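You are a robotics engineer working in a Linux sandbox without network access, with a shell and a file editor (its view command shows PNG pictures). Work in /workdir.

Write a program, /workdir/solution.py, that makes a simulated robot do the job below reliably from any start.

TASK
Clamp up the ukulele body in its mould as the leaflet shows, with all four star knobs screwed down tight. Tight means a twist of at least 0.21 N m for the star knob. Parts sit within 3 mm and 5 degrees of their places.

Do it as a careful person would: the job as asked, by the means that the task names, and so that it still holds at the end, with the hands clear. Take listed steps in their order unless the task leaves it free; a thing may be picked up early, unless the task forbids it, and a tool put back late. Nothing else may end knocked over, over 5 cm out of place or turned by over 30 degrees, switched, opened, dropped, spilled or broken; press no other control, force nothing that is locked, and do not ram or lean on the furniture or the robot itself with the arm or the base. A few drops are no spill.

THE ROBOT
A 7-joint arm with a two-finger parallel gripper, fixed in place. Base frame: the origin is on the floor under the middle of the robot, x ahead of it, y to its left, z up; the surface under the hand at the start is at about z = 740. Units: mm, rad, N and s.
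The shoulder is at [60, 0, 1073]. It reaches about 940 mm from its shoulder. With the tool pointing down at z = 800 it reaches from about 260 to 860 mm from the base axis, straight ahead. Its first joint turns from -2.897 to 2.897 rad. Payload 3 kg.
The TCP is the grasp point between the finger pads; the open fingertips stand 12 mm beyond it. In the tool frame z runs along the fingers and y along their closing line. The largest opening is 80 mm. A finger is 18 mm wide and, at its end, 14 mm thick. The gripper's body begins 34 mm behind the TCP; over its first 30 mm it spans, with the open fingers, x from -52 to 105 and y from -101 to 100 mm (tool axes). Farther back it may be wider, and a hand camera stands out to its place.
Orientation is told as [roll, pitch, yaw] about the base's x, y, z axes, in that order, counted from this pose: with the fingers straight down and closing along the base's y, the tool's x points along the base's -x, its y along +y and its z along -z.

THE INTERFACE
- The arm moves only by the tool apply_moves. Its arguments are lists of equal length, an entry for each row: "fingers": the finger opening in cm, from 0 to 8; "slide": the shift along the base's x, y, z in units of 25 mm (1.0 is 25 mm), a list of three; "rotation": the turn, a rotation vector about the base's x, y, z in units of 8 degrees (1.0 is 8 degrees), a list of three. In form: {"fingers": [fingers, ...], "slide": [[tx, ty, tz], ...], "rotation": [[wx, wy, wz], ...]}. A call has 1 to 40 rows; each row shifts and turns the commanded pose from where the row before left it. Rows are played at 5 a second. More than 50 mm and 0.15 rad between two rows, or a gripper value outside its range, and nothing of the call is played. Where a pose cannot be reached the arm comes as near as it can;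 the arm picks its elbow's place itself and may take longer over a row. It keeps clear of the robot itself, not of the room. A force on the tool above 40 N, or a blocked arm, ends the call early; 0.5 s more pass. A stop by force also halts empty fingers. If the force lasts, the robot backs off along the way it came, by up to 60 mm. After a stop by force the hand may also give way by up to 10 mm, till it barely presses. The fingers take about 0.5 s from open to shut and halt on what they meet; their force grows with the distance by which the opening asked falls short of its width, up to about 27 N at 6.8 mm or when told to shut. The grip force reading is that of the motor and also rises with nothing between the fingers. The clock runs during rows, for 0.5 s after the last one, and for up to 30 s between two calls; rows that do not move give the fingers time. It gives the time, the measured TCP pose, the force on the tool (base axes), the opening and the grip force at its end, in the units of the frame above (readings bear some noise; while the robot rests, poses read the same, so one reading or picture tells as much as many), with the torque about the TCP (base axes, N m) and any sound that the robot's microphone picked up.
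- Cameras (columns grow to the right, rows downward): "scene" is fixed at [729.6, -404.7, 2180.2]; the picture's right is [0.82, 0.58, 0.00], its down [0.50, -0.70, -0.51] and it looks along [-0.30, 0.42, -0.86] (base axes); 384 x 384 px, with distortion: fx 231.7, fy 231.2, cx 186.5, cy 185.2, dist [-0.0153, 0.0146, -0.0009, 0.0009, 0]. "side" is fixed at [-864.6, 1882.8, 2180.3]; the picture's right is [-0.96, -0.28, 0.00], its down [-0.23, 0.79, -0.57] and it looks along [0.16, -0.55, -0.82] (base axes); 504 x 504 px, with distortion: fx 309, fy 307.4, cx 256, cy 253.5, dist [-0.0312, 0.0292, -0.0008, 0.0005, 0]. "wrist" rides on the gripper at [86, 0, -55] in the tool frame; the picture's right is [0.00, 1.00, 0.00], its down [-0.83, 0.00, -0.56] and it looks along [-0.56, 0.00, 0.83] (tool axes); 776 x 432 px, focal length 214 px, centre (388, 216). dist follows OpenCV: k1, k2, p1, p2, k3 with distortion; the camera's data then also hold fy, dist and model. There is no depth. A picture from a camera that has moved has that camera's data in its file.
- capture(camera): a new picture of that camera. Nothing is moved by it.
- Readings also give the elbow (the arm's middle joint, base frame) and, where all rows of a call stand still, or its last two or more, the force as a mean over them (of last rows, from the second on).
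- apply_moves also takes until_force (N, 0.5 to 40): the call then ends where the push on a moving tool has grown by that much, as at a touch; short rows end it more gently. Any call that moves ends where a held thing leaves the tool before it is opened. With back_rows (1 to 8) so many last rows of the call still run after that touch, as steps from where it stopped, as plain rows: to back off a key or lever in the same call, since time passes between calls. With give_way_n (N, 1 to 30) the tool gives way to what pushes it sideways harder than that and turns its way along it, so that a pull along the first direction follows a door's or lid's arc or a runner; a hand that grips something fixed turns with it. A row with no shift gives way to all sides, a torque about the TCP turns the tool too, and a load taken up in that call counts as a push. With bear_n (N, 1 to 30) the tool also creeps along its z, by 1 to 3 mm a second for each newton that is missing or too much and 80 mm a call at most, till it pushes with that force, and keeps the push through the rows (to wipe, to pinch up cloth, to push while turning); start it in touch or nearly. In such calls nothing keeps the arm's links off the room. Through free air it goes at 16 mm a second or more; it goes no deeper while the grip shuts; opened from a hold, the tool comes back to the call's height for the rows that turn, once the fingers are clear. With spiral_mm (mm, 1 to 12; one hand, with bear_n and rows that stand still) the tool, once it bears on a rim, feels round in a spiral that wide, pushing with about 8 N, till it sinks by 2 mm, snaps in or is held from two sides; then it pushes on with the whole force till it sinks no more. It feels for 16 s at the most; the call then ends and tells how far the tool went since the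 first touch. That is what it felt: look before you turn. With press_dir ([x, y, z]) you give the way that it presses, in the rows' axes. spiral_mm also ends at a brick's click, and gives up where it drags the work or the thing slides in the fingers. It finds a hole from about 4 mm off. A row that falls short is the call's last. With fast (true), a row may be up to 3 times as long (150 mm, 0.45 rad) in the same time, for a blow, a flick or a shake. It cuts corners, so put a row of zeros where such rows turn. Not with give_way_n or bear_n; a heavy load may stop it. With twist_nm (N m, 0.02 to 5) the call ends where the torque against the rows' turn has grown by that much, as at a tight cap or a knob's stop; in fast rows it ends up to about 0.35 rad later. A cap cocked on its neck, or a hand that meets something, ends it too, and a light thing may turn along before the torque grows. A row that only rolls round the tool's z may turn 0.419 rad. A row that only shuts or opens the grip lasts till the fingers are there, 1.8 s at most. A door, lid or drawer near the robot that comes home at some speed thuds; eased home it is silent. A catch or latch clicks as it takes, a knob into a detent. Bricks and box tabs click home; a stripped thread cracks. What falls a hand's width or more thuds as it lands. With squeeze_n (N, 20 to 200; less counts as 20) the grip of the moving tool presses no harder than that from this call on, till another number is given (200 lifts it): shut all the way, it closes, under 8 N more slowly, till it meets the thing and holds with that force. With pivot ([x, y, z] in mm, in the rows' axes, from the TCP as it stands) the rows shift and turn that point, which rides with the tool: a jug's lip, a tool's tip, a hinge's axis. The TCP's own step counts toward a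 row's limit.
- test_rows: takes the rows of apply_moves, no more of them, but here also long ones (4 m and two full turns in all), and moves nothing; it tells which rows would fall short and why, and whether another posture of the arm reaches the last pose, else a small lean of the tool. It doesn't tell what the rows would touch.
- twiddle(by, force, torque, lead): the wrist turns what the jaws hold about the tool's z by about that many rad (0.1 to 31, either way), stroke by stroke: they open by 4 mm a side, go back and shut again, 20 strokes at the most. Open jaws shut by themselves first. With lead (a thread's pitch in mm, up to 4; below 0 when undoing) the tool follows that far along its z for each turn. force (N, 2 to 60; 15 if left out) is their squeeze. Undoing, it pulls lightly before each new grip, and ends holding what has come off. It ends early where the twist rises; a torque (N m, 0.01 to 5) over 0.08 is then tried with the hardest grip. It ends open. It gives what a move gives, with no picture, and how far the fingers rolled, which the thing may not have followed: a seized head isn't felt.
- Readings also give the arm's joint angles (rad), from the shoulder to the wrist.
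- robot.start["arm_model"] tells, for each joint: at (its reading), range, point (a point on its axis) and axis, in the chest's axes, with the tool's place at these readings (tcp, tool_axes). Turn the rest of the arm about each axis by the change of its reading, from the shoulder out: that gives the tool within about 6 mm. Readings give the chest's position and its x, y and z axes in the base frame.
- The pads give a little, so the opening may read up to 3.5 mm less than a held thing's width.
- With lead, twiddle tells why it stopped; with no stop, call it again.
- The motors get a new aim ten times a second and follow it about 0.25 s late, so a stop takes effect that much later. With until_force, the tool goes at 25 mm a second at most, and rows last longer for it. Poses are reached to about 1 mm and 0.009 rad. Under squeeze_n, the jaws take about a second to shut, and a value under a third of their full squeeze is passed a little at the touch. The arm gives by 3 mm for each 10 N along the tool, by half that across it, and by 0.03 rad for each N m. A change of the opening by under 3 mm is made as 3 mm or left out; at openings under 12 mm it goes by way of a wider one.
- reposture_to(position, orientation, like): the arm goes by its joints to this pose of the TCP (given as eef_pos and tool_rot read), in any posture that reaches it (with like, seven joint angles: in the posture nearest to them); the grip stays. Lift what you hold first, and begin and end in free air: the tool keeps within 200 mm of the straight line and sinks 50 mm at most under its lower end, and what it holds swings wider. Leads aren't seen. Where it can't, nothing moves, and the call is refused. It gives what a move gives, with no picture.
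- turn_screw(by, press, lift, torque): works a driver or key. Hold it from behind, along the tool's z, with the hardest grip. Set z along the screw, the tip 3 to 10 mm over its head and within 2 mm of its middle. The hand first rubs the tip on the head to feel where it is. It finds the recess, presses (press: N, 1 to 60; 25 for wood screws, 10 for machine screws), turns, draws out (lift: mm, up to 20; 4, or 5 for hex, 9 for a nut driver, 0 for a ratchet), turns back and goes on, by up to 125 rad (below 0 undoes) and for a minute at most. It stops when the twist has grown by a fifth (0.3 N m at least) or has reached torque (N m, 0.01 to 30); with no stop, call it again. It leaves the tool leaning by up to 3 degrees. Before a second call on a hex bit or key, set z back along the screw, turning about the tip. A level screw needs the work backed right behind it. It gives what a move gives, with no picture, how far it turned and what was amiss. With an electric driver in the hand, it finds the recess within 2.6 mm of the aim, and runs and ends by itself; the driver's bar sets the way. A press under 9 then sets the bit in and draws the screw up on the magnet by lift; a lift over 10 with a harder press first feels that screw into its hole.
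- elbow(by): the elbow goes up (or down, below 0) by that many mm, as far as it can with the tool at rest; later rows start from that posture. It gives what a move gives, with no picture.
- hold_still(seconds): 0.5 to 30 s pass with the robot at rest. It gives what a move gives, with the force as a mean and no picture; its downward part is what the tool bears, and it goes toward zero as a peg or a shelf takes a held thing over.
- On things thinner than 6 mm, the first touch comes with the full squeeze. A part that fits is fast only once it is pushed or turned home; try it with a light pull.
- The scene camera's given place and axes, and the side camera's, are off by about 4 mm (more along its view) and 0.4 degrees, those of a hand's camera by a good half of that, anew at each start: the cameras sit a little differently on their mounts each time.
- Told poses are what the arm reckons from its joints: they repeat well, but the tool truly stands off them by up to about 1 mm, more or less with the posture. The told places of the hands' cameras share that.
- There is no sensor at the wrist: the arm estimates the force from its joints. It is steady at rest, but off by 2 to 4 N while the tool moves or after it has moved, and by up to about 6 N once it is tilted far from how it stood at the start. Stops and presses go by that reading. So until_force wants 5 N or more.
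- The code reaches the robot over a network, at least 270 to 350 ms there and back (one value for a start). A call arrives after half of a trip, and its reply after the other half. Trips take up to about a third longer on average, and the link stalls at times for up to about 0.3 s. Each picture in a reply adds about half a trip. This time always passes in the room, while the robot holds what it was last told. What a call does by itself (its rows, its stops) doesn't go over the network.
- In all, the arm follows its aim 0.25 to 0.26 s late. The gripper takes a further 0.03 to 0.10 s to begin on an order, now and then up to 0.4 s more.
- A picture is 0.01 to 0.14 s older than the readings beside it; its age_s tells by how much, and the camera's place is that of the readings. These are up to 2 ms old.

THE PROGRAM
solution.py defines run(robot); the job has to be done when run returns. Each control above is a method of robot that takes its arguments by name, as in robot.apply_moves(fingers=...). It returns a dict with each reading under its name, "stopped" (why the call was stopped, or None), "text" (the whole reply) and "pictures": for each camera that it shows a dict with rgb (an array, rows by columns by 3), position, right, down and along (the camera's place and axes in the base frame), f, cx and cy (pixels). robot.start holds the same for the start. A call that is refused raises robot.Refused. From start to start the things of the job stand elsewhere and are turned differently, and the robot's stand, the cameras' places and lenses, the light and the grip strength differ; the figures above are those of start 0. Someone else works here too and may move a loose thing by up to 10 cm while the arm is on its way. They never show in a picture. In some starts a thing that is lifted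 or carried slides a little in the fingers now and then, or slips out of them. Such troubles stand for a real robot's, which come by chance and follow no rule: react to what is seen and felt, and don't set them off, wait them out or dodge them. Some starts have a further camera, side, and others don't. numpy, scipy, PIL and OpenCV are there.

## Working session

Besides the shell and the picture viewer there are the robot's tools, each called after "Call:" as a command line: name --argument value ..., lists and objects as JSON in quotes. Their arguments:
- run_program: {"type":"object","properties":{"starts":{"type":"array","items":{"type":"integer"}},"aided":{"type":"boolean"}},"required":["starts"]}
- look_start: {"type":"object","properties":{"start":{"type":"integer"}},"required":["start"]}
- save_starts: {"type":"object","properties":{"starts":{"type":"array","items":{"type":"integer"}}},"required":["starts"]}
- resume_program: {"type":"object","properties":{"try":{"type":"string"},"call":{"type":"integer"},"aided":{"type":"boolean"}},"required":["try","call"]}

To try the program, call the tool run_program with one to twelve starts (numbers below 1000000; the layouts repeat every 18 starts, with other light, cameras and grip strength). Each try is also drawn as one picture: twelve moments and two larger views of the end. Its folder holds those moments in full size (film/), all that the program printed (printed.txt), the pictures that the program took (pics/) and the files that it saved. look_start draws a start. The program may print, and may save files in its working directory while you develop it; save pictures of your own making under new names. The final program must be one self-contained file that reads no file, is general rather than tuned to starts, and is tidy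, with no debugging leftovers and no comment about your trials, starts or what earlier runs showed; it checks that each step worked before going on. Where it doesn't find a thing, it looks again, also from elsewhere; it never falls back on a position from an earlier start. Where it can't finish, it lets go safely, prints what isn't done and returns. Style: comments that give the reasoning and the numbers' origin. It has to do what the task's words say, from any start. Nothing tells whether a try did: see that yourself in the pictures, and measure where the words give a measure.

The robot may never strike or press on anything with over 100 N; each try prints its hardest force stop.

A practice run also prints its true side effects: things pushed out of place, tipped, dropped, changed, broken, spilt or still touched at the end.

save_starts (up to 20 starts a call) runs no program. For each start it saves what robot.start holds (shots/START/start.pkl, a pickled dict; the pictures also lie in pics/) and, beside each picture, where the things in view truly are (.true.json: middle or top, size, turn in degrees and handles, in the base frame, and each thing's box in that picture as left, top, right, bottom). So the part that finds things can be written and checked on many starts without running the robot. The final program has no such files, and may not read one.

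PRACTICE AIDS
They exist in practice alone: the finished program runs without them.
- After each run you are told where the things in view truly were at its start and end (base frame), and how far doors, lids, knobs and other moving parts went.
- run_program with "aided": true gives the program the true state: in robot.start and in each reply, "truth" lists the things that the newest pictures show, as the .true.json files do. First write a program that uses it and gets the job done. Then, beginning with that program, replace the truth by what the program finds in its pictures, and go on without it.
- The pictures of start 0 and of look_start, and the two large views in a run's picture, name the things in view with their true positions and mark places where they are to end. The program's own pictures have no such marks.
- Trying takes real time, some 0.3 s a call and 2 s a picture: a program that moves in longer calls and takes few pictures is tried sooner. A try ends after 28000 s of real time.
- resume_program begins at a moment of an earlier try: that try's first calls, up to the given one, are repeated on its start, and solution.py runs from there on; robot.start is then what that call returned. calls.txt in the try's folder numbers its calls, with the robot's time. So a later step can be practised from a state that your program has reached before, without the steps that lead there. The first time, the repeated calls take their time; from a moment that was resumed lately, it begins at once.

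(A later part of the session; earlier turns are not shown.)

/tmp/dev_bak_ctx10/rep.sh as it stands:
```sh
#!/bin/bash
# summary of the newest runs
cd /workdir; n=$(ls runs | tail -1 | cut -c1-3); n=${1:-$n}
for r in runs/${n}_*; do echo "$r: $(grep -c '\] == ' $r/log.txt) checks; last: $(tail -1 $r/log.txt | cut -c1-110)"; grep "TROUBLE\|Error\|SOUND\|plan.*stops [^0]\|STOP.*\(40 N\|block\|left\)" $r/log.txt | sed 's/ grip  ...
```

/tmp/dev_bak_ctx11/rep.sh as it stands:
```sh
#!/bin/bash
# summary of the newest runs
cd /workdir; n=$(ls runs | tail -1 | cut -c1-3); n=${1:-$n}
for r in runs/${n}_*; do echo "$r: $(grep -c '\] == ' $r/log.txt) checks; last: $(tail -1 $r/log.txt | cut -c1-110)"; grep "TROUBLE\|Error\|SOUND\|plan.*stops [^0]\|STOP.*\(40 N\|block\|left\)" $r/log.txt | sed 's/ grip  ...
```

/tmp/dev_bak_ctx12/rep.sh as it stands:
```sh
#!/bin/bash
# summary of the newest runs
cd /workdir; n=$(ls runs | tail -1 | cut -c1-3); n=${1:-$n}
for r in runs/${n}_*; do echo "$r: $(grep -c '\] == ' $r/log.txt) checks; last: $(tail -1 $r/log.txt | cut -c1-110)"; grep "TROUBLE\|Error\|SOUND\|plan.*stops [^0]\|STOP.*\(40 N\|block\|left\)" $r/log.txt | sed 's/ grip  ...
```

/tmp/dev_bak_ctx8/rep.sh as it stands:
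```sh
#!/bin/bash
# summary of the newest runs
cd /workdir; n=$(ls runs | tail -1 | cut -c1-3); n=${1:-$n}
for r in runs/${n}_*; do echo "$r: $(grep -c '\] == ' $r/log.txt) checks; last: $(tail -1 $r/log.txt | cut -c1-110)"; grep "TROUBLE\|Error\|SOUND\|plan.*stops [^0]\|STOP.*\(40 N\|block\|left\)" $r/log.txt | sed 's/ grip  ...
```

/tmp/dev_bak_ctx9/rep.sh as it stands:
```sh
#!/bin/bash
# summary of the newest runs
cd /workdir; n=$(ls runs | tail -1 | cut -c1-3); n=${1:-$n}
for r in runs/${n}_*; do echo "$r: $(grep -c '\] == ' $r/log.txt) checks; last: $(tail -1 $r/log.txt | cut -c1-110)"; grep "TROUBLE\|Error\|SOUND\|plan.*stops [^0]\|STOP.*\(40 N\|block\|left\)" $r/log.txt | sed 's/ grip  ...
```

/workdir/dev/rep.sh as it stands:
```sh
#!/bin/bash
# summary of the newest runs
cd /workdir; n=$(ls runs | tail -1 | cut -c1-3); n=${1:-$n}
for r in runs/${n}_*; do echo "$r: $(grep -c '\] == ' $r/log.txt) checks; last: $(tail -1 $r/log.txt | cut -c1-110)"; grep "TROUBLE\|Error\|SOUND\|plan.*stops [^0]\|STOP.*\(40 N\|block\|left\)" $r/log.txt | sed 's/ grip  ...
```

Call:
run_program --starts '[238,245,247,248,250,251,241,242]' --aided true

```text
start 238: the program ran to its end; ended at 1782 s after 930 calls; force stops 0; side effects: none; picture: runs/060_start238/film.png
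truly, at the start (base frame, mm): bent side middle [577.0, -322.0, 778.0], turned -180.0 degrees; bent side middle [577.0, -208.0, 778.0], turned -180.0 degrees; neck block middle [839.0, -258.0, 765.0], turned -161.0 degrees; tail block middle [831.0, -329.0, 765.0], turned 160.0 degrees; waist spreader middle [776.0, -295.0, 765.0], turned 11.0 degrees; medium brace middle [725.0, -408.0, 766.0], turned -90.0 degrees; short brace middle [725.0, -325.0, 766.0], turned 0.0 degrees; long brace middle [545.0, -408.0, 766.0], turned -90.0 degrees; soundboard middle [610.0, 288.0, 768.0], turned 0.0 degrees; clamp bar middle [735.0, 20.0, 787.0], turned 0.0 degrees; clamp bar middle [787.0, 20.0, 787.0], turned 0.0 degrees; thick washer middle [520.0, 402.0, 764.0], turned -90.0 degrees; thick washer middle [590.0, 402.0, 764.0], turned -90.0 degrees; thick washer middle [660.0, 402.0, 764.0], turned -90.0 degrees; thick washer middle [730.0, 402.0, 764.0], turned -90.0 degrees; star knob middle [506.0, 450.0, 762.0], turned -84.0 degrees
truly, at the end (base frame, mm): bent side middle [621.0, 19.0, 787.0], turned -90.0 degrees; bent side middle [536.0, 20.0, 787.0], turned -90.0 degrees; neck block middle [579.0, -81.0, 787.0], turned -90.0 degrees; tail block middle [579.0, 124.0, 787.0], turned 89.0 degrees; waist spreader middle [579.0, -7.0, 774.0], turned -90.0 degrees; long brace middle [579.0, 74.0, 806.0], turned -90.0 degrees; soundboard middle [579.0, 19.0, 813.0], turned -90.0 degrees; clamp bar middle [579.0, 75.0, 822.0], turned -90.0 degrees; clamp bar middle [579.0, -54.0, 822.0], turned -90.0 degrees; thick washer middle [681.0, 75.0, 831.0], turned -136.0 degrees; thick washer middle [475.0, 76.0, 831.0], turned -135.0 degrees; star knob middle [682.0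, 75.0, 842.0], turned 24.0 degrees; star knob middle [475.0, -54.0, 842.0], turned 89.0 degrees; star knob middle [681.0, -55.0, 842.0], turned 87.0 degrees; star knob middle [476.0, 76.0, 842.0], turned 38.0 degrees; body mould middle [579.0, 19.0, 800.0], turned -90.0 degrees
Trying again: the star knob isn't where it was.
done

start 245: the program ran to its end; ended at 1942 s after 971 calls; force stops 0; side effects: none; picture: runs/060_start245/film.png
truly, at the start (base frame, mm): bent side middle [636.0, 109.0, 778.0], turned -135.0 degrees; bent side middle [555.0, 190.0, 778.0], turned -135.0 degrees; neck block middle [760.0, 394.0, 764.0], turned 144.0 degrees; tail block middle [810.0, 242.0, 778.0], turned -8.0 degrees; waist spreader middle [672.0, 394.0, 765.0], turned -120.0 degrees; medium brace middle [801.0, 153.0, 766.0], turned -45.0 degrees; short brace middle [742.0, 212.0, 766.0], turned 45.0 degrees; long brace middle [674.0, 26.0, 766.0], turned -45.0 degrees; soundboard middle [228.0, 564.0, 768.0], turned 45.0 degrees; clamp bar middle [506.0, 463.0, 787.0], turned 45.0 degrees; clamp bar middle [542.0, 500.0, 787.0], turned 45.0 degrees; thick washer middle [83.0, 581.0, 764.0], turned -45.0 degrees; thick washer middle [133.0, 631.0, 764.0], turned -45.0 degrees; thick washer middle [182.0, 680.0, 764.0], turned -45.0 degrees; thick washer middle [232.0, 730.0, 764.0], turned -45.0 degrees; star knob middle [6.0, 550.0, 762.0], turned 48.0 degrees
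truly, at the end (base frame, mm): bent side middle [425.0, 383.0, 787.0], turned -45.0 degrees; bent side middle [365.0, 322.0, 787.0], turned -45.0 degrees; tail block middle [322.0, 426.0, 787.0], turned 135.0 degrees; waist spreader middle [414.0, 334.0, 774.0], turned 135.0 degrees; soundboard middle [395.0, 352.0, 813.0], turned -45.0 degrees; clamp bar middle [356.0, 392.0, 822.0], turned -45.0 degrees; clamp bar middle [448.0, 300.0, 822.0], turned -45.0 degrees; thick washer middle [428.0, 464.0, 832.0], turned -90.0 degrees; thick washer middle [282.0, 319.0, 832.0], turned -90.0 degrees; thick washer middle [375.0, 227.0, 832.0], turned -90.0 degrees; star knob middle [520.0, 373.0, 843.0], turned -4.0 degrees; star knob middle [375.0, 227.0, 843.0], turned -77.0 degrees; star knob middle [283.0, 319.0, 843.0], turned -137.0 degrees; star knob middle [428.0, 465.0, 843.0], turned 44.0 degrees; body mould middle [395.0, 352.0, 800.0], turned -45.0 degrees; mould workboard middle [428.0, 385.0, 759.0], turned -45.0 degrees
Trying again: one end of the medium brace stands high.
done

start 247: the program ran to its end; ended at 2047 s after 1021 calls; force stops 0; side effects: none; picture: runs/060_start247/film.png
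truly, at the start (base frame, mm): bent side middle [627.0, -322.0, 778.0], turned -180.0 degrees; bent side middle [627.0, -207.0, 778.0], turned -180.0 degrees; neck block middle [785.0, -226.0, 778.0], turned -68.0 degrees; tail block middle [850.0, -128.0, 778.0], turned 120.0 degrees; waist spreader middle [894.0, -299.0, 749.0], turned -99.0 degrees; short brace middle [775.0, -325.0, 766.0], turned 0.0 degrees; long brace middle [595.0, -408.0, 766.0], turned -90.0 degrees; soundboard middle [660.0, 288.0, 768.0], turned 0.0 degrees; clamp bar middle [785.0, 20.0, 787.0], turned 0.0 degrees; clamp bar middle [837.0, 20.0, 787.0], turned 0.0 degrees; thick washer middle [570.0, 402.0, 764.0], turned -90.0 degrees; thick washer middle [640.0, 402.0, 764.0], turned -90.0 degrees; thick washer middle [710.0, 402.0, 764.0], turned -90.0 degrees; thick washer middle [780.0, 402.0, 764.0], turned -90.0 degrees; star knob middle [489.0, 502.0, 749.0], turned -85.0 degrees; star knob middle [474.0, 478.0, 755.0], turned -112.0 degrees
truly, at the end (base frame, mm): bent side middle [670.0, 20.0, 787.0], turned -90.0 degrees; bent side middle [585.0, 20.0, 787.0], turned -90.0 degrees; neck block middle [627.0, -81.0, 787.0], turned -90.0 degrees; tail block middle [627.0, 124.0, 787.0], turned -91.0 degrees; waist spreader middle [627.0, -7.0, 774.0], turned 90.0 degrees; long brace middle [627.0, 75.0, 806.0], turned -90.0 degrees; soundboard middle [627.0, 19.0, 813.0], turned -90.0 degrees; clamp bar middle [628.0, 75.0, 822.0], turned -90.0 degrees; clamp bar middle [628.0, -55.0, 822.0], turned -90.0 degrees; thick washer middle [730.0, 75.0, 832.0], turned -104.0 degrees; thick washer middle [524.0, -54.0, 832.0], turned -133.0 degrees; star knob middle [730.0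, 76.0, 843.0], turned -124.0 degrees; star knob middle [730.0, -54.0, 843.0], turned 118.0 degrees; star knob middle [524.0, 76.0, 843.0], turned 41.0 degrees; star knob middle [524.0, -54.0, 843.0], turned -95.0 degrees; body mould middle [627.0, 20.0, 800.0], turned -90.0 degrees
truly, parts that move: care kit box right side turns from 90 (shut) to 0 (open) degrees: 0 at the start, 0 to 0 on the way, 0 at the end
Trying again: the washer isn't where it was.
Trying again: the star knob isn't where it was.
done

start 248: the program ran to its end; ended at 1912 s after 967 calls; force stops 0; side effects: none; picture: runs/060_start248/film.png
truly, at the start (base frame, mm): bent side middle [527.0, -272.0, 778.0], turned -180.0 degrees; bent side middle [527.0, -157.0, 778.0], turned -180.0 degrees; neck block middle [680.0, -115.0, 778.0], turned -67.0 degrees; tail block middle [800.0, -242.0, 747.0], turned 174.0 degrees; waist spreader middle [720.0, -275.0, 765.0], turned 0.0 degrees; medium brace middle [675.0, -358.0, 766.0], turned -90.0 degrees; short brace middle [675.0, -275.0, 766.0], turned 0.0 degrees; long brace middle [495.0, -358.0, 766.0], turned -90.0 degrees; soundboard middle [560.0, 338.0, 768.0], turned 0.0 degrees; clamp bar middle [685.0, 70.0, 787.0], turned 0.0 degrees; clamp bar middle [737.0, 70.0, 787.0], turned 0.0 degrees; thick washer middle [470.0, 452.0, 764.0], turned -90.0 degrees; thick washer middle [540.0, 452.0, 764.0], turned -90.0 degrees; thick washer middle [610.0, 452.0, 764.0], turned -90.0 degrees; thick washer middle [680.0, 452.0, 764.0], turned -90.0 degrees; star knob middle [410.0, 546.0, 749.0], turned -141.0 degrees
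truly, at the end (base frame, mm): bent side middle [570.0, 70.0, 787.0], turned -90.0 degrees; bent side middle [484.0, 70.0, 787.0], turned -90.0 degrees; neck block middle [527.0, -30.0, 787.0], turned -89.0 degrees; tail block middle [528.0, 175.0, 787.0], turned -90.0 degrees; waist spreader middle [528.0, 44.0, 774.0], turned -90.0 degrees; medium brace middle [527.0, -9.0, 806.0], turned -90.0 degrees; short brace middle [526.0, 62.0, 806.0], turned -90.0 degrees; long brace middle [528.0, 126.0, 806.0], turned -90.0 degrees; soundboard middle [527.0, 70.0, 813.0], turned -90.0 degrees; clamp bar middle [528.0, 126.0, 822.0], turned -90.0 degrees; clamp bar middle [527.0, -4.0, 822.0], turned -90.0 degrees; thick washer middle [630.0, 125.0, 832.0], turned -158.0 degrees; thick washer middle [425.0, 127.0, 832.0], turned -161.0 degrees; thick washer middle [424.0, -3.0, 832.0], turned -160.0 degrees; star knob middle [630.0, -4.0, 843.0], turned 16.0 degrees; star knob middle [424.0, -3.0, 843.0], turned -176.0 degrees
Trying again: the star knob isn't where it was.
Trying again: a part slipped from the fingers.
done

start 250: the program ran to its end; ended at 1860 s after 911 calls; force stops 0; side effects: none; picture: runs/060_start250/film.png
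truly, at the start (base frame, mm): bent side middle [477.0, -272.0, 778.0], turned -180.0 degrees; bent side middle [477.0, -158.0, 778.0], turned -180.0 degrees; neck block middle [637.0, -133.0, 778.0], turned 67.0 degrees; tail block middle [732.0, -325.0, 765.0], turned 101.0 degrees; waist spreader middle [707.0, -122.0, 765.0], turned 155.0 degrees; medium brace middle [625.0, -358.0, 766.0], turned -90.0 degrees; short brace middle [625.0, -275.0, 766.0], turned 0.0 degrees; long brace middle [445.0, -358.0, 766.0], turned -90.0 degrees; soundboard middle [510.0, 338.0, 768.0], turned 0.0 degrees; clamp bar middle [635.0, 70.0, 787.0], turned 0.0 degrees; clamp bar middle [687.0, 70.0, 787.0], turned 0.0 degrees; thick washer middle [420.0, 452.0, 764.0], turned -90.0 degrees; thick washer middle [490.0, 452.0, 764.0], turned -90.0 degrees; thick washer middle [560.0, 452.0, 764.0], turned -90.0 degrees; thick washer middle [630.0, 452.0, 764.0], turned -90.0 degrees; star knob middle [347.0, 459.0, 762.0], turned 61.0 degrees
truly, at the end (base frame, mm): bent side middle [521.0, 70.0, 787.0], turned -90.0 degrees; bent side middle [435.0, 71.0, 787.0], turned -90.0 degrees; neck block middle [478.0, -30.0, 787.0], turned 90.0 degrees; tail block middle [479.0, 174.0, 787.0], turned 90.0 degrees; waist spreader middle [478.0, 44.0, 774.0], turned 90.0 degrees; long brace middle [478.0, 125.0, 806.0], turned -90.0 degrees; soundboard middle [478.0, 70.0, 813.0], turned -90.0 degrees; clamp bar middle [479.0, 126.0, 822.0], turned -90.0 degrees; clamp bar middle [478.0, -3.0, 822.0], turned -90.0 degrees; thick washer middle [581.0, 126.0, 832.0], turned -165.0 degrees; thick washer middle [375.0, -3.0, 832.0], turned -157.0 degrees; star knob middle [581.0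, 126.0, 843.0], turned -23.0 degrees; star knob middle [375.0, -4.0, 843.0], turned -160.0 degrees; star knob middle [581.0, -4.0, 843.0], turned 166.0 degrees; body mould middle [478.0, 70.0, 800.0], turned -90.0 degrees; mould workboard middle [525.0, 70.0, 759.0], turned -90.0 degrees
truly, parts that move: care kit box right lid wing turns from 90 (shut) to 0 (open) degrees: 0 at the start, 0 to 0 on the way, 0 at the end; care kit box right side turns from 90 (shut) to 0 (open) degrees: 0 at the start, 0 to 0 on the way, 0 at the end
done

start 251: the program ran to its end; ended at 2124 s after 1030 calls; force stops 0; side effects: none; picture: runs/060_start251/film.png
truly, at the start (base frame, mm): bent side middle [477.0, -222.0, 778.0], turned -180.0 degrees; bent side middle [477.0, -107.0, 778.0], turned -180.0 degrees; neck block middle [741.0, -261.0, 765.0], turned -102.0 degrees; tail block middle [741.0, -154.0, 765.0], turned 143.0 degrees; waist spreader middle [658.0, -85.0, 765.0], turned -177.0 degrees; medium brace middle [625.0, -308.0, 766.0], turned -90.0 degrees; short brace middle [625.0, -225.0, 766.0], turned 0.0 degrees; long brace middle [445.0, -308.0, 766.0], turned -90.0 degrees; soundboard middle [510.0, 388.0, 768.0], turned 0.0 degrees; clamp bar middle [635.0, 120.0, 787.0], turned 0.0 degrees; clamp bar middle [687.0, 120.0, 787.0], turned 0.0 degrees; thick washer middle [420.0, 502.0, 764.0], turned -90.0 degrees; thick washer middle [490.0, 502.0, 764.0], turned -90.0 degrees; thick washer middle [560.0, 502.0, 764.0], turned -90.0 degrees; thick washer middle [630.0, 502.0, 764.0], turned -90.0 degrees; star knob middle [473.0, 591.0, 753.0], turned -12.0 degrees
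truly, at the end (base frame, mm): bent side middle [520.0, 120.0, 787.0], turned -91.0 degrees; bent side middle [435.0, 120.0, 787.0], turned -90.0 degrees; neck block middle [477.0, 20.0, 787.0], turned -90.0 degrees; tail block middle [479.0, 224.0, 787.0], turned -89.0 degrees; waist spreader middle [478.0, 94.0, 774.0], turned 89.0 degrees; medium brace middle [476.0, 40.0, 806.0], turned -91.0 degrees; short brace middle [478.0, 112.0, 806.0], turned -90.0 degrees; long brace middle [479.0, 175.0, 806.0], turned -91.0 degrees; soundboard middle [478.0, 120.0, 813.0], turned -91.0 degrees; clamp bar middle [479.0, 175.0, 822.0], turned -90.0 degrees; clamp bar middle [478.0, 46.0, 822.0], turned -90.0 degrees; thick washer middle [581.0, 176.0, 832.0], turned 164.0 degrees; thick washer middle [375.0, 177.0, 832.0], turned 164.0 degrees; star knob middle [374.0, 47.0, 843.0], turned 88.0 degrees; star knob middle [580.0, 45.0, 843.0], turned 35.0 degrees; star knob middle [375.0, 177.0, 843.0], turned 25.0 degrees
Trying again: a part slipped from the fingers.
done

start 241: the program ran to its end; ended at 1323 s after 487 calls; force stops 1, the hardest at 40 N; side effects: none; picture: runs/060_start241/film.png
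truly, at the start (base frame, mm): bent side middle [565.0, 109.0, 778.0], turned -135.0 degrees; bent side middle [484.0, 190.0, 778.0], turned -135.0 degrees; neck block middle [723.0, 336.0, 751.0], turned -116.0 degrees; tail block middle [763.0, 308.0, 747.0], turned -125.0 degrees; waist spreader middle [704.0, 244.0, 765.0], turned 45.0 degrees; medium brace middle [730.0, 153.0, 766.0], turned -45.0 degrees; short brace middle [672.0, 212.0, 766.0], turned 45.0 degrees; long brace middle [603.0, 26.0, 766.0], turned -45.0 degrees; soundboard middle [157.0, 564.0, 768.0], turned 45.0 degrees; clamp bar middle [435.0, 463.0, 787.0], turned 45.0 degrees; clamp bar middle [472.0, 500.0, 787.0], turned 45.0 degrees; star knob middle [-43.0, 609.0, 762.0], turned -10.0 degrees; star knob middle [2.0, 641.0, 762.0], turned -45.0 degrees; star knob middle [23.0, 693.0, 762.0], turned -62.0 degrees; star knob middle [136.0, 782.0, 762.0], turned 20.0 degrees; body mould middle [324.0, 352.0, 800.0], turned -45.0 degrees
truly, at the end (base frame, mm): bent side middle [354.0, 382.0, 787.0], turned -45.0 degrees; bent side middle [294.0, 322.0, 787.0], turned -45.0 degrees; neck block middle [395.0, 281.0, 787.0], turned 135.0 degrees; tail block middle [250.0, 426.0, 787.0], turned -44.0 degrees; waist spreader middle [342.0, 333.0, 774.0], turned -45.0 degrees; medium brace middle [381.0, 295.0, 806.0], turned -45.0 degrees; short brace middle [330.0, 346.0, 806.0], turned -45.0 degrees; long brace middle [285.0, 391.0, 806.0], turned -45.0 degrees; soundboard middle [237.0, 481.0, 814.0], turned -8.0 degrees; clamp bar middle [435.0, 463.0, 787.0], turned 45.0 degrees; clamp bar middle [472.0, 500.0, 787.0], turned 45.0 degrees; thick washer middle [13.0, 581.0,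 764.0], turned -45.0 degrees; thick washer middle [62.0, 631.0, 764.0], turned -45.0 degrees; thick washer middle [112.0, 680.0, 764.0], turned -45.0 degrees; thick washer middle [161.0, 730.0, 764.0], turned -45.0 degrees; star knob middle [-43.0, 609.0, 762.0], turned -10.0 degrees
Trying again: a part slipped from the fingers.
Trying again: can't get a grip on the soundboard.
Trying again: can't get a grip on the soundboard.
Trying again: can't get a grip on the soundboard.
Trying again: can't get a grip on the soundboard.
Trying again: can't get a grip on the soundboard.
Trying again: can't get a grip on the soundboard.
Trying again: can't get a grip on the soundboard.
Trying again: can't get a grip on the soundboard.
Trying again: can't get a grip on the soundboard.
Trying again: can't get a grip on the soundboard.
Trying again: can't get a grip on the soundboard.
Trying again: can't get a grip on the soundboard.
Trying again: can't get a grip on the soundboard.
Trying again: can't get a grip on the soundboard.
Trying again: can't get a grip on the soundboard.
Trying again: can't get a grip on the soundboard.
Trying again: can't get a grip on the soundboard.
Trying again: can't get a grip on the soundboard.
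Trying again: can't get a grip on the soundboard.
; w.withdraw(100); print('done')
    ~~~~~~^^
  File "solution.py", line 2267, in work
    self.install(part)
    ~~~~~~~~~~~~^^^^^^
  File "solution.py", line 2119, in install
    raise Stuck(f"the {part.name} can't be got into its seat")
<run_path>.Stuck: the soundboard can't be got into its seat

start 242: the program ran to its end; ended at 2622 s after 1261 calls; force stops 0; side effects: none; picture: runs/060_start242/film.png
truly, at the start (base frame, mm): bent side middle [427.0, -272.0, 778.0], turned 180.0 degrees; bent side middle [427.0, -158.0, 778.0], turned 180.0 degrees; neck block middle [620.0, -155.0, 778.0], turned -72.0 degrees; tail block middle [655.0, -90.0, 778.0], turned -61.0 degrees; waist spreader middle [693.0, -350.0, 760.0], turned 120.0 degrees; medium brace middle [575.0, -358.0, 766.0], turned -90.0 degrees; short brace middle [575.0, -275.0, 766.0], turned 0.0 degrees; long brace middle [395.0, -358.0, 766.0], turned -90.0 degrees; soundboard middle [460.0, 338.0, 768.0], turned 0.0 degrees; clamp bar middle [585.0, 70.0, 787.0], turned 0.0 degrees; clamp bar middle [637.0, 70.0, 787.0], turned 0.0 degrees; thick washer middle [370.0, 452.0, 764.0], turned -90.0 degrees; thick washer middle [440.0, 452.0, 764.0], turned -90.0 degrees; thick washer middle [510.0, 452.0, 764.0], turned -90.0 degrees; thick washer middle [580.0, 452.0, 764.0], turned -90.0 degrees; star knob middle [376.0, 578.0, 749.0], turned -120.0 degrees
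truly, at the end (base frame, mm): bent side middle [470.0, 71.0, 787.0], turned -90.0 degrees; bent side middle [385.0, 70.0, 787.0], turned -90.0 degrees; neck block middle [428.0, -30.0, 787.0], turned -90.0 degrees; tail block middle [428.0, 175.0, 787.0], turned -90.0 degrees; waist spreader middle [428.0, 44.0, 774.0], turned 90.0 degrees; soundboard middle [428.0, 71.0, 813.0], turned -90.0 degrees; clamp bar middle [428.0, 126.0, 822.0], turned -90.0 degrees; clamp bar middle [428.0, -4.0, 822.0], turned -90.0 degrees; thick washer middle [531.0, 126.0, 832.0], turned 91.0 degrees; thick washer middle [325.0, 126.0, 832.0], turned -136.0 degrees; star knob middle [531.0, 126.0, 843.0], turned 57.0 degrees; star knob middle [325.0, 127.0, 843.0], turned 33.0 degrees; star knob middle [530.0, -4.0, 843.0], turned -149.0 degrees; body mould middle [428.0, 71.0, 800.0], turned -90.0 degrees; mould workboard middle [475.0, 70.0, 759.0], turned -90.0 degrees; mould leaflet middle [781.0, 174.0, 873.0], turned -90.0 degrees
truly, parts that move: care kit box right side turns from 90 (shut) to 0 (open) degrees: 0 at the start, 0 to 0 on the way, 0 at the end
done
```

```bash
cd /workdir; dev/rep.sh "" 8; grep -n "ends\|down again" runs/060_*/log.txt | cut -c1-150; grep -n -A28 "plan soundboard" runs/060_start241/log.txt | head -70 | cut -c1-220
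```

```text
runs/060_start238: 19 checks; last: [144 c928 1357s]   knob [  1.59  -1.66  -0.02   0.09  -0.08 -93.01] 0.83
[93 c448 662s] TROUBLE the star knob isn't where it was 35.0 [128.29 458.44 803.6 ] 101, 0.96, 0.391, 0.939, 1.614] | elbow: [336.8, 165.0, 
[109 c603 919s] plan star knob stops anyhow cost 8.41 tilt [39.85 39.87]
[112 c619 937s] plan star knob stops 1 cost 6.44 tilt [17.13 36.  ]
runs/060_start241: 8 checks; last: 
[28 c101 376s] plan neck block stops 2 cost 11.02 tilt [36. 36.]
[31 c118 399s] plan neck block stops 1 cost 5.89 tilt [54. 36.]
[38 c153 477s] plan tail block stops 2 cost 9.74 tilt [0. 0.]
[41 c169 501s] plan tail block stops 1 cost 6.46 tilt [54. 36.]
[68 c301 634s]    STOP apply_moves stopped in row 6: the force on the tool passed its limit at 40 N (the readings are from after the stop); 
[68 c304 639s]    STOP apply_moves stopped in row 12: the held thing left the tool; the commanded pose is now the measured one [287.1, 385.9
[68 c304 639s] TROUBLE a part slipped from the fingers 0.0 [ -2.31  50.31 897.6 ] , -0.0001], [0.0, 0.0001, 1.0]] | stops so far: 1, the har
[73 c319 823s] TROUBLE can't get a grip on the soundboard 79.8 [ 17.32 166.7  919.7 ]  [124.3, 119.1, 1370.1]
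runs/060_start242: 19 checks; last: [169 c1259 2087s]   knob [  0.3   -0.64   0.39   0.2    0.12 -88.14] 0.83
[74 c312 719s] plan clamp bar stops anyhow cost 3.59 tilt [30. 30.]
[103 c442 845s] plan star knob stops 3 cost 22.21 tilt [36. 36.]
[106 c460 874s] plan star knob stops 2 cost 16.68 tilt [54. 36.]
[109 c476 890s] plan star knob stops 1 cost 7.62 tilt [36.    0.87]
[124 c712 1241s] plan star knob stops 1 cost 7.44 tilt [8.13 8.13]
[133 c793 1366s] plan star knob stops 1 cost 10.04 tilt [ 8.13 45.  ]
runs/060_start245: 19 checks; last: [162 c969 1539s]   knob [   1.46    0.23    0.45    0.56   -0.01 -109.13] 0.87
[36 c125 501s] plan neck block stops anyhow cost 7.36 tilt [14.42 46.57]
[39 c141 515s] plan neck block stops 1 cost 5.75 tilt [36. 54.]
[53 c206 607s] plan waist spreader stops anyhow cost 3.3 tilt [30.13 30.  ]
[75 c309 688s] TROUBLE one end of the medium brace stands high 13.3 [ 34.31 -10.78 864.6 ] , 2.323, -0.031, 0.564, 0.017] | elbow: [181.0, 1
[119 c549 928s] plan star knob stops 1 cost 7.72 tilt [18.   18.87]
runs/060_start247: 19 checks; last: [166 c1019 1661s]   knob [ -0.16  -1.95   0.5    0.32   0.02 -62.02] 0.73
[38 c145 612s] plan waist spreader stops dragging cost -54.17 tilt [42.36 42.36]
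[42 c164 640s] plan waist spreader stops anyhow cost 6.41 tilt [38. 38.]
[45 c182 658s] plan waist spreader stops 2 cost 10.71 tilt [45. 45.]
[48 c198 674s] plan waist spreader stops 1 cost 5.38 tilt [45. 45.]
[89 c400 844s] TROUBLE the washer isn't where it was 30.0 [ 11.96 381.37 823.2 ] 8, 1.548, 0.031, 0.805, 0.068] | elbow: [288.0, 165.9, 1237
[120 c616 1116s] plan star knob stops 1 cost 9.62 tilt [15.63 36.87]
[121 c619 1119s] TROUBLE the star knob isn't where it was 39.6 [-161.05  443.52  810.7 ] , 2.117, 0.278, 0.236, -2.183] | elbow: [224.9, 169
[124 c630 1133s] plan star knob stops 1 cost 8.98 tilt [53.79 36.  ]
runs/060_start248: 19 checks; last: [158 c965 1494s]   knob [  -0.03   -1.62    0.8     0.15   -0.32 -103.82] 0.88
[30 c114 351s] plan tail block stops 2 cost 12.22 tilt [36. 36.]
[33 c130 381s] plan tail block stops 1 cost 6.48 tilt [54. 36.]
[69 c303 564s] plan clamp bar stops anyhow cost 3.31 tilt [30. 30.]
[105 c507 800s] TROUBLE the star knob isn't where it was 35.0 [ 46.67 432.12 819.9 ] 1.463, -0.216, 0.848, -1.728] | elbow: [290.0, 179.0, 1
[115 c592 928s]    STOP apply_moves stopped in row 7: the held thing left the tool; the commanded pose is now the measured one [408.8, 545.7
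[115 c592 928s] TROUBLE a part slipped from the fingers 0.0 [-117.98  475.13  786.3 ] hest axes: [[1.0, 0.0, 0.0001], [0.0, 1.0, 0.0], [-0.0
[118 c601 952s] plan star knob stops 1 cost 7.93 tilt [ 0.87 54.  ]
runs/060_start250: 19 checks; last: [134 c909 1468s]   knob [  1.12  -0.56   0.46  -0.85  -0.03 165.92] 0.87
runs/060_start251: 19 checks; last: [160 c1028 1649s]   knob [ 1.02 -1.4   0.52 -0.38 -0.58 35.33] 0.88
[93 c401 643s]    STOP apply_moves stopped in row 8: the held thing left the tool; the commanded pose is now the measured one [565.2, 444.4,
[93 c401 643s]    SOUND heard: thud
[93 c401 643s] TROUBLE a part slipped from the fingers 0.0 [ 88.01 324.64 873.2 ] [1.0, -0.0001, 0.0], [0.0001, 1.0, 0.0], [0.0, 0.0, 1.0]] 
[98 c416 701s] plan star knob stops 3 cost 22.45 tilt [36. 36.]
[101 c436 733s] plan star knob stops 2 cost 16.93 tilt [54. 36.]
[104 c452 753s] plan star knob stops 1 cost 7.58 tilt [18.   18.87]
[120 c613 975s] plan star knob stops 1 cost 8.43 tilt [36.    0.87]
[130 c707 1109s] plan star knob stops 1 cost 10.43 tilt [18.   18.87]
runs/060_start238/log.txt:80:[44 c184 370s]   ends long brace 0.97 -0.21
runs/060_start238/log.txt:92:[49 c206 388s]   ends short brace 0.95 0.41
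runs/060_start238/log.txt:104:[54 c228 405s]   ends medium brace 0.96 -0.04
runs/060_start241/log.txt:105:[55 c245 589s]   down again None [ 1.4 -0.5  4.3] [ 0.43  0.25  1.21 -0.01 -0.47  0.02]
runs/060_start241/log.txt:106:[57 c252 594s]   ends long brace 0.96 -0.56
runs/060_start241/log.txt:118:[62 c274 612s]   ends short brace 0.95 -0.12
runs/060_start241/log.txt:130:[67 c296 630s]   ends medium brace 0.96 -0.34
runs/060_start241/log.txt:146:[73 c319 820s] ends []
runs/060_start241/log.txt:154:[78 c334 999s] ends []
runs/060_start241/log.txt:159:[81 c343 1020s] ends []
runs/060_start241/log.txt:164:[84 c352 1038s] ends []
runs/060_start241/log.txt:169:[87 c361 1060s] ends []
runs/060_start241/log.txt:174:[90 c370 1081s] ends []
runs/060_start241/log.txt:179:[93 c379 1101s] ends []
runs/060_start241/log.txt:184:[96 c388 1120s] ends []
runs/060_start241/log.txt:189:[99 c397 1140s] ends []
runs/060_start241/log.txt:194:[102 c406 1158s] ends []
runs/060_start241/log.txt:199:[105 c415 1176s] ends []
runs/060_start241/log.txt:204:[108 c424 1195s] ends []
runs/060_start241/log.txt:209:[111 c433 1213s] ends []
runs/060_start241/log.txt:214:[114 c442 1231s] ends []
runs/060_start241/log.txt:219:[117 c451 1250s] ends []
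runs/060_start241/log.txt:224:[120 c460 1269s] ends []
runs/060_start241/log.txt:229:[123 c469 1291s] ends []
runs/060_start241/log.txt:234:[126 c478 1313s] ends []
runs/060_start241/log.txt:239:[129 c487 1334s] ends []
runs/060_start242/log.txt:98:[53 c216 629s]   down again None [-0.4  1.1 -1.4] [-0.17 -0.12  0.62  0.03 -0.11  0.11]
runs/060_start242/log.txt:99:[55 c223 633s]   ends long brace 0.97 -0.4
runs/060_start242/log.txt:114:[61 c251 656s]   ends short brace 0.96 -0.24
runs/060_start242/log.txt:126:[66 c273 673s]   ends medium brace 0.97 -0.45
runs/060_start245/log.txt:114:[65 c265 654s]   ends long brace 0.96 -0.11
runs/060_start245/log.txt:126:[70 c287 670s]   ends short brace 0.96 -0.15
runs/060_start245/log.txt:138:[75 c309 688s]   ends medium brace 0.96 9.69
runs/060_start245/log.txt:148:[80 c331 701s]   ends medium brace 0.96 0.61
runs/060_start247/log.txt:62:[38 c145 612s] ends [(21, 14.0, 77.0, -40.0), (18, 14.0, 70.0, -40.0), (16, 14.0, 70.0, -30.0), (14, 14.0, 63.0, -40.0), 
runs/060_start247/log.txt:115:[58 c253 724s]   down again None [0.7 1.  3.7] [ 0.72 -0.06  1.78  0.   -0.65  0.01]
runs/060_start247/log.txt:116:[60 c260 727s]   ends long brace 0.94 0.08
runs/060_start247/log.txt:130:[64 c284 757s]   down again None [ 0.  -0.1  3. ] [ 0.69  0.15  2.28 -0.    0.33  0.09]
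runs/060_start247/log.txt:131:[66 c291 760s]   ends short brace 0.93 -0.11
runs/060_start247/log.txt:143:[71 c313 773s]   ends medium brace 0.93 -0.45
runs/060_start248/log.txt:90:[50 c214 456s]   ends long brace 0.94 -0.27
runs/060_start248/log.txt:104:[56 c242 486s]   ends short brace 0.96 0.03
runs/060_start248/log.txt:116:[61 c264 502s]   ends medium brace 0.96 0.1
runs/060_start250/log.txt:79:[45 c184 391s]   ends long brace 0.98 0.05
runs/060_start250/log.txt:94:[51 c212 418s]   ends short brace 0.96 -0.58
runs/060_start250/log.txt:106:[56 c234 436s]   ends medium brace 0.97 -0.11
runs/060_start251/log.txt:85:[49 c196 466s]   ends long brace 0.98 -0.44
runs/060_start251/log.txt:100:[55 c224 491s]   ends short brace 0.94 -0.36
runs/060_start251/log.txt:112:[60 c246 507s]   ends medium brace 0.96 0.8
134:[67 c296 630s] plan soundboard stops 0 cost 4.23 grip [-36.54 -36.03  10.5 ] [-0.98  0.21  0.  ] tilt [0. 0.]
135-[68 c299 632s]   refit soundboard [ 0.05 -0.17  0.61  0.01  0.06 -0.01] 0.97
136-[68 c301 634s]    STOP apply_moves stopped in row 6: the force on the tool passed its limit at 40 N (the readings are from after the stop); the commanded pose is now the measured one [209.1, 563.1, 779.4] [0.5, -0.3,
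137-[68 c302 636s]   gripped 35.1 [ 0.5 -0.7  1.4] [ 0.15 -0.57  0.54  0.07  0.13  0.03]
138-[68 c304 639s]    STOP apply_moves stopped in row 12: the held thing left the tool; the commanded pose is now the measured one [287.1, 385.9, 897.6] [-0.1, 1.9, 0.5]
139-[68 c304 639s] TROUBLE a part slipped from the fingers 0.0 [ -2.31  50.31 897.6 ] , -0.0001], [0.0, 0.0001, 1.0]] | stops so far: 1, the hardest at 40 N | stopped in row 12: the held thing left the tool; the commande
140-[68 c304 639s] hunt soundboard 0 [ 12.11  99.43 798.2 ]
141-[71 c313 660s] guesses [('soun', 0.3), ('soun', 0.29), ('soun', 0.28), ('soun', 0.28), ('soun', 0.25), ('soun', 0.24), ('soun', 0.23), ('soun', 0.23)]
142-[71 c313 672s] closer look [ 51.33 168.39 753.95]
143-[73 c319 681s] guesses [('soun', 0.37), ('soun', 0.32), ('soun', 0.3), ('soun', 0.28)]
144-[73 c319 818s] guesses [('soun', 0.77), ('soun', 0.71), ('soun', 0.64), ('soun', 0.59), ('soun', 0.54), ('soun', 0.52), ('soun', 0.5), ('soun', 0.5)]
145-[73 c319 818s] found soundboard 0.77 at [ 30.8 155.7 824.2] up [ 0.23 -0.17 -0.96] x [-0.81 -0.53  0.23]
146-[73 c319 820s] ends []
147-[73 c319 823s] TROUBLE can't get a grip on the soundboard 79.8 [ 17.32 166.7  919.7 ]  [124.3, 119.1, 1370.1] | chest position: [-0.0, 0.0, 1073.1] | chest axes: [[1.0, 0.0, 0.0], [0.0, 1.0, 0.0], [0.0, 0.0, 1.0]] | 
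148-[73 c319 823s] hunt soundboard 0 [ 30.77 155.72 798.2 ]
149-[76 c328 844s] guesses [('soun', 0.77), ('soun', 0.39), ('soun', 0.3), ('soun', 0.28), ('soun', 0.26), ('soun', 0.25), ('soun', 0.24), ('soun', 0.24)]
150-[76 c328 849s] closer look [  5.68 123.54 799.45]
151-[78 c334 856s] guesses [('soun', 0.37), ('soun', 0.31), ('soun', 0.29), ('soun', 0.29)]
152-[78 c334 997s] guesses [('soun', 0.93), ('soun', 0.53), ('soun', 0.44), ('soun', 0.44), ('soun', 0.42), ('soun', 0.42), ('soun', 0.42), ('soun', 0.41)]
153-[78 c334 997s] found soundboard 0.93 at [ 30.3 152.8 814.4] up [ 0.32 -0.27 -0.91] x [-0.81 -0.49  0.32]
154-[78 c334 999s] ends []
155-[78 c334 1000s] TROUBLE can't get a grip on the soundboard 79.8 [-26.44 115.   965.9 ] w: [70.0, 59.3, 1393.9] | chest position: [-0.0, 0.0, 1073.1] | chest axes: [[1.0, 0.0, 0.0], [0.0, 1.0, 0.0], [0.0, 0.0, 1.0]] |
156-[78 c334 1000s] hunt soundboard 0 [ 30.3  152.85 798.2 ]
157-[81 c343 1018s] guesses [('soun', 0.93), ('soun', 0.37), ('soun', 0.37), ('soun', 0.34), ('soun', 0.33), ('soun', 0.29), ('soun', 0.28), ('soun', 0.27)]
158-[81 c343 1018s] found soundboard 0.93 at [ 30.2 152.9 815.4] up [ 0.32 -0.27 -0.91] x [-0.81 -0.49  0.32]
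159-[81 c343 1020s] ends []
160-[81 c343 1022s] TROUBLE can't get a grip on the soundboard 79.8 [ 22.48 158.29 926.3 ]  [126.0, 114.0, 1372.2] | chest position: [-0.0, 0.0, 1073.1] | chest axes: [[1.0, 0.0, 0.0], [0.0, 1.0, 0.0], [0.0, 0.0, 1.0]] |
161-[81 c343 1022s] hunt soundboard 0 [ 30.21 152.85 798.2 ]
162-[84 c352 1036s] guesses [('soun', 0.95), ('soun', 0.39), ('soun', 0.34), ('soun', 0.33), ('soun', 0.3), ('soun', 0.29), ('soun', 0.29), ('soun', 0.27)]
```

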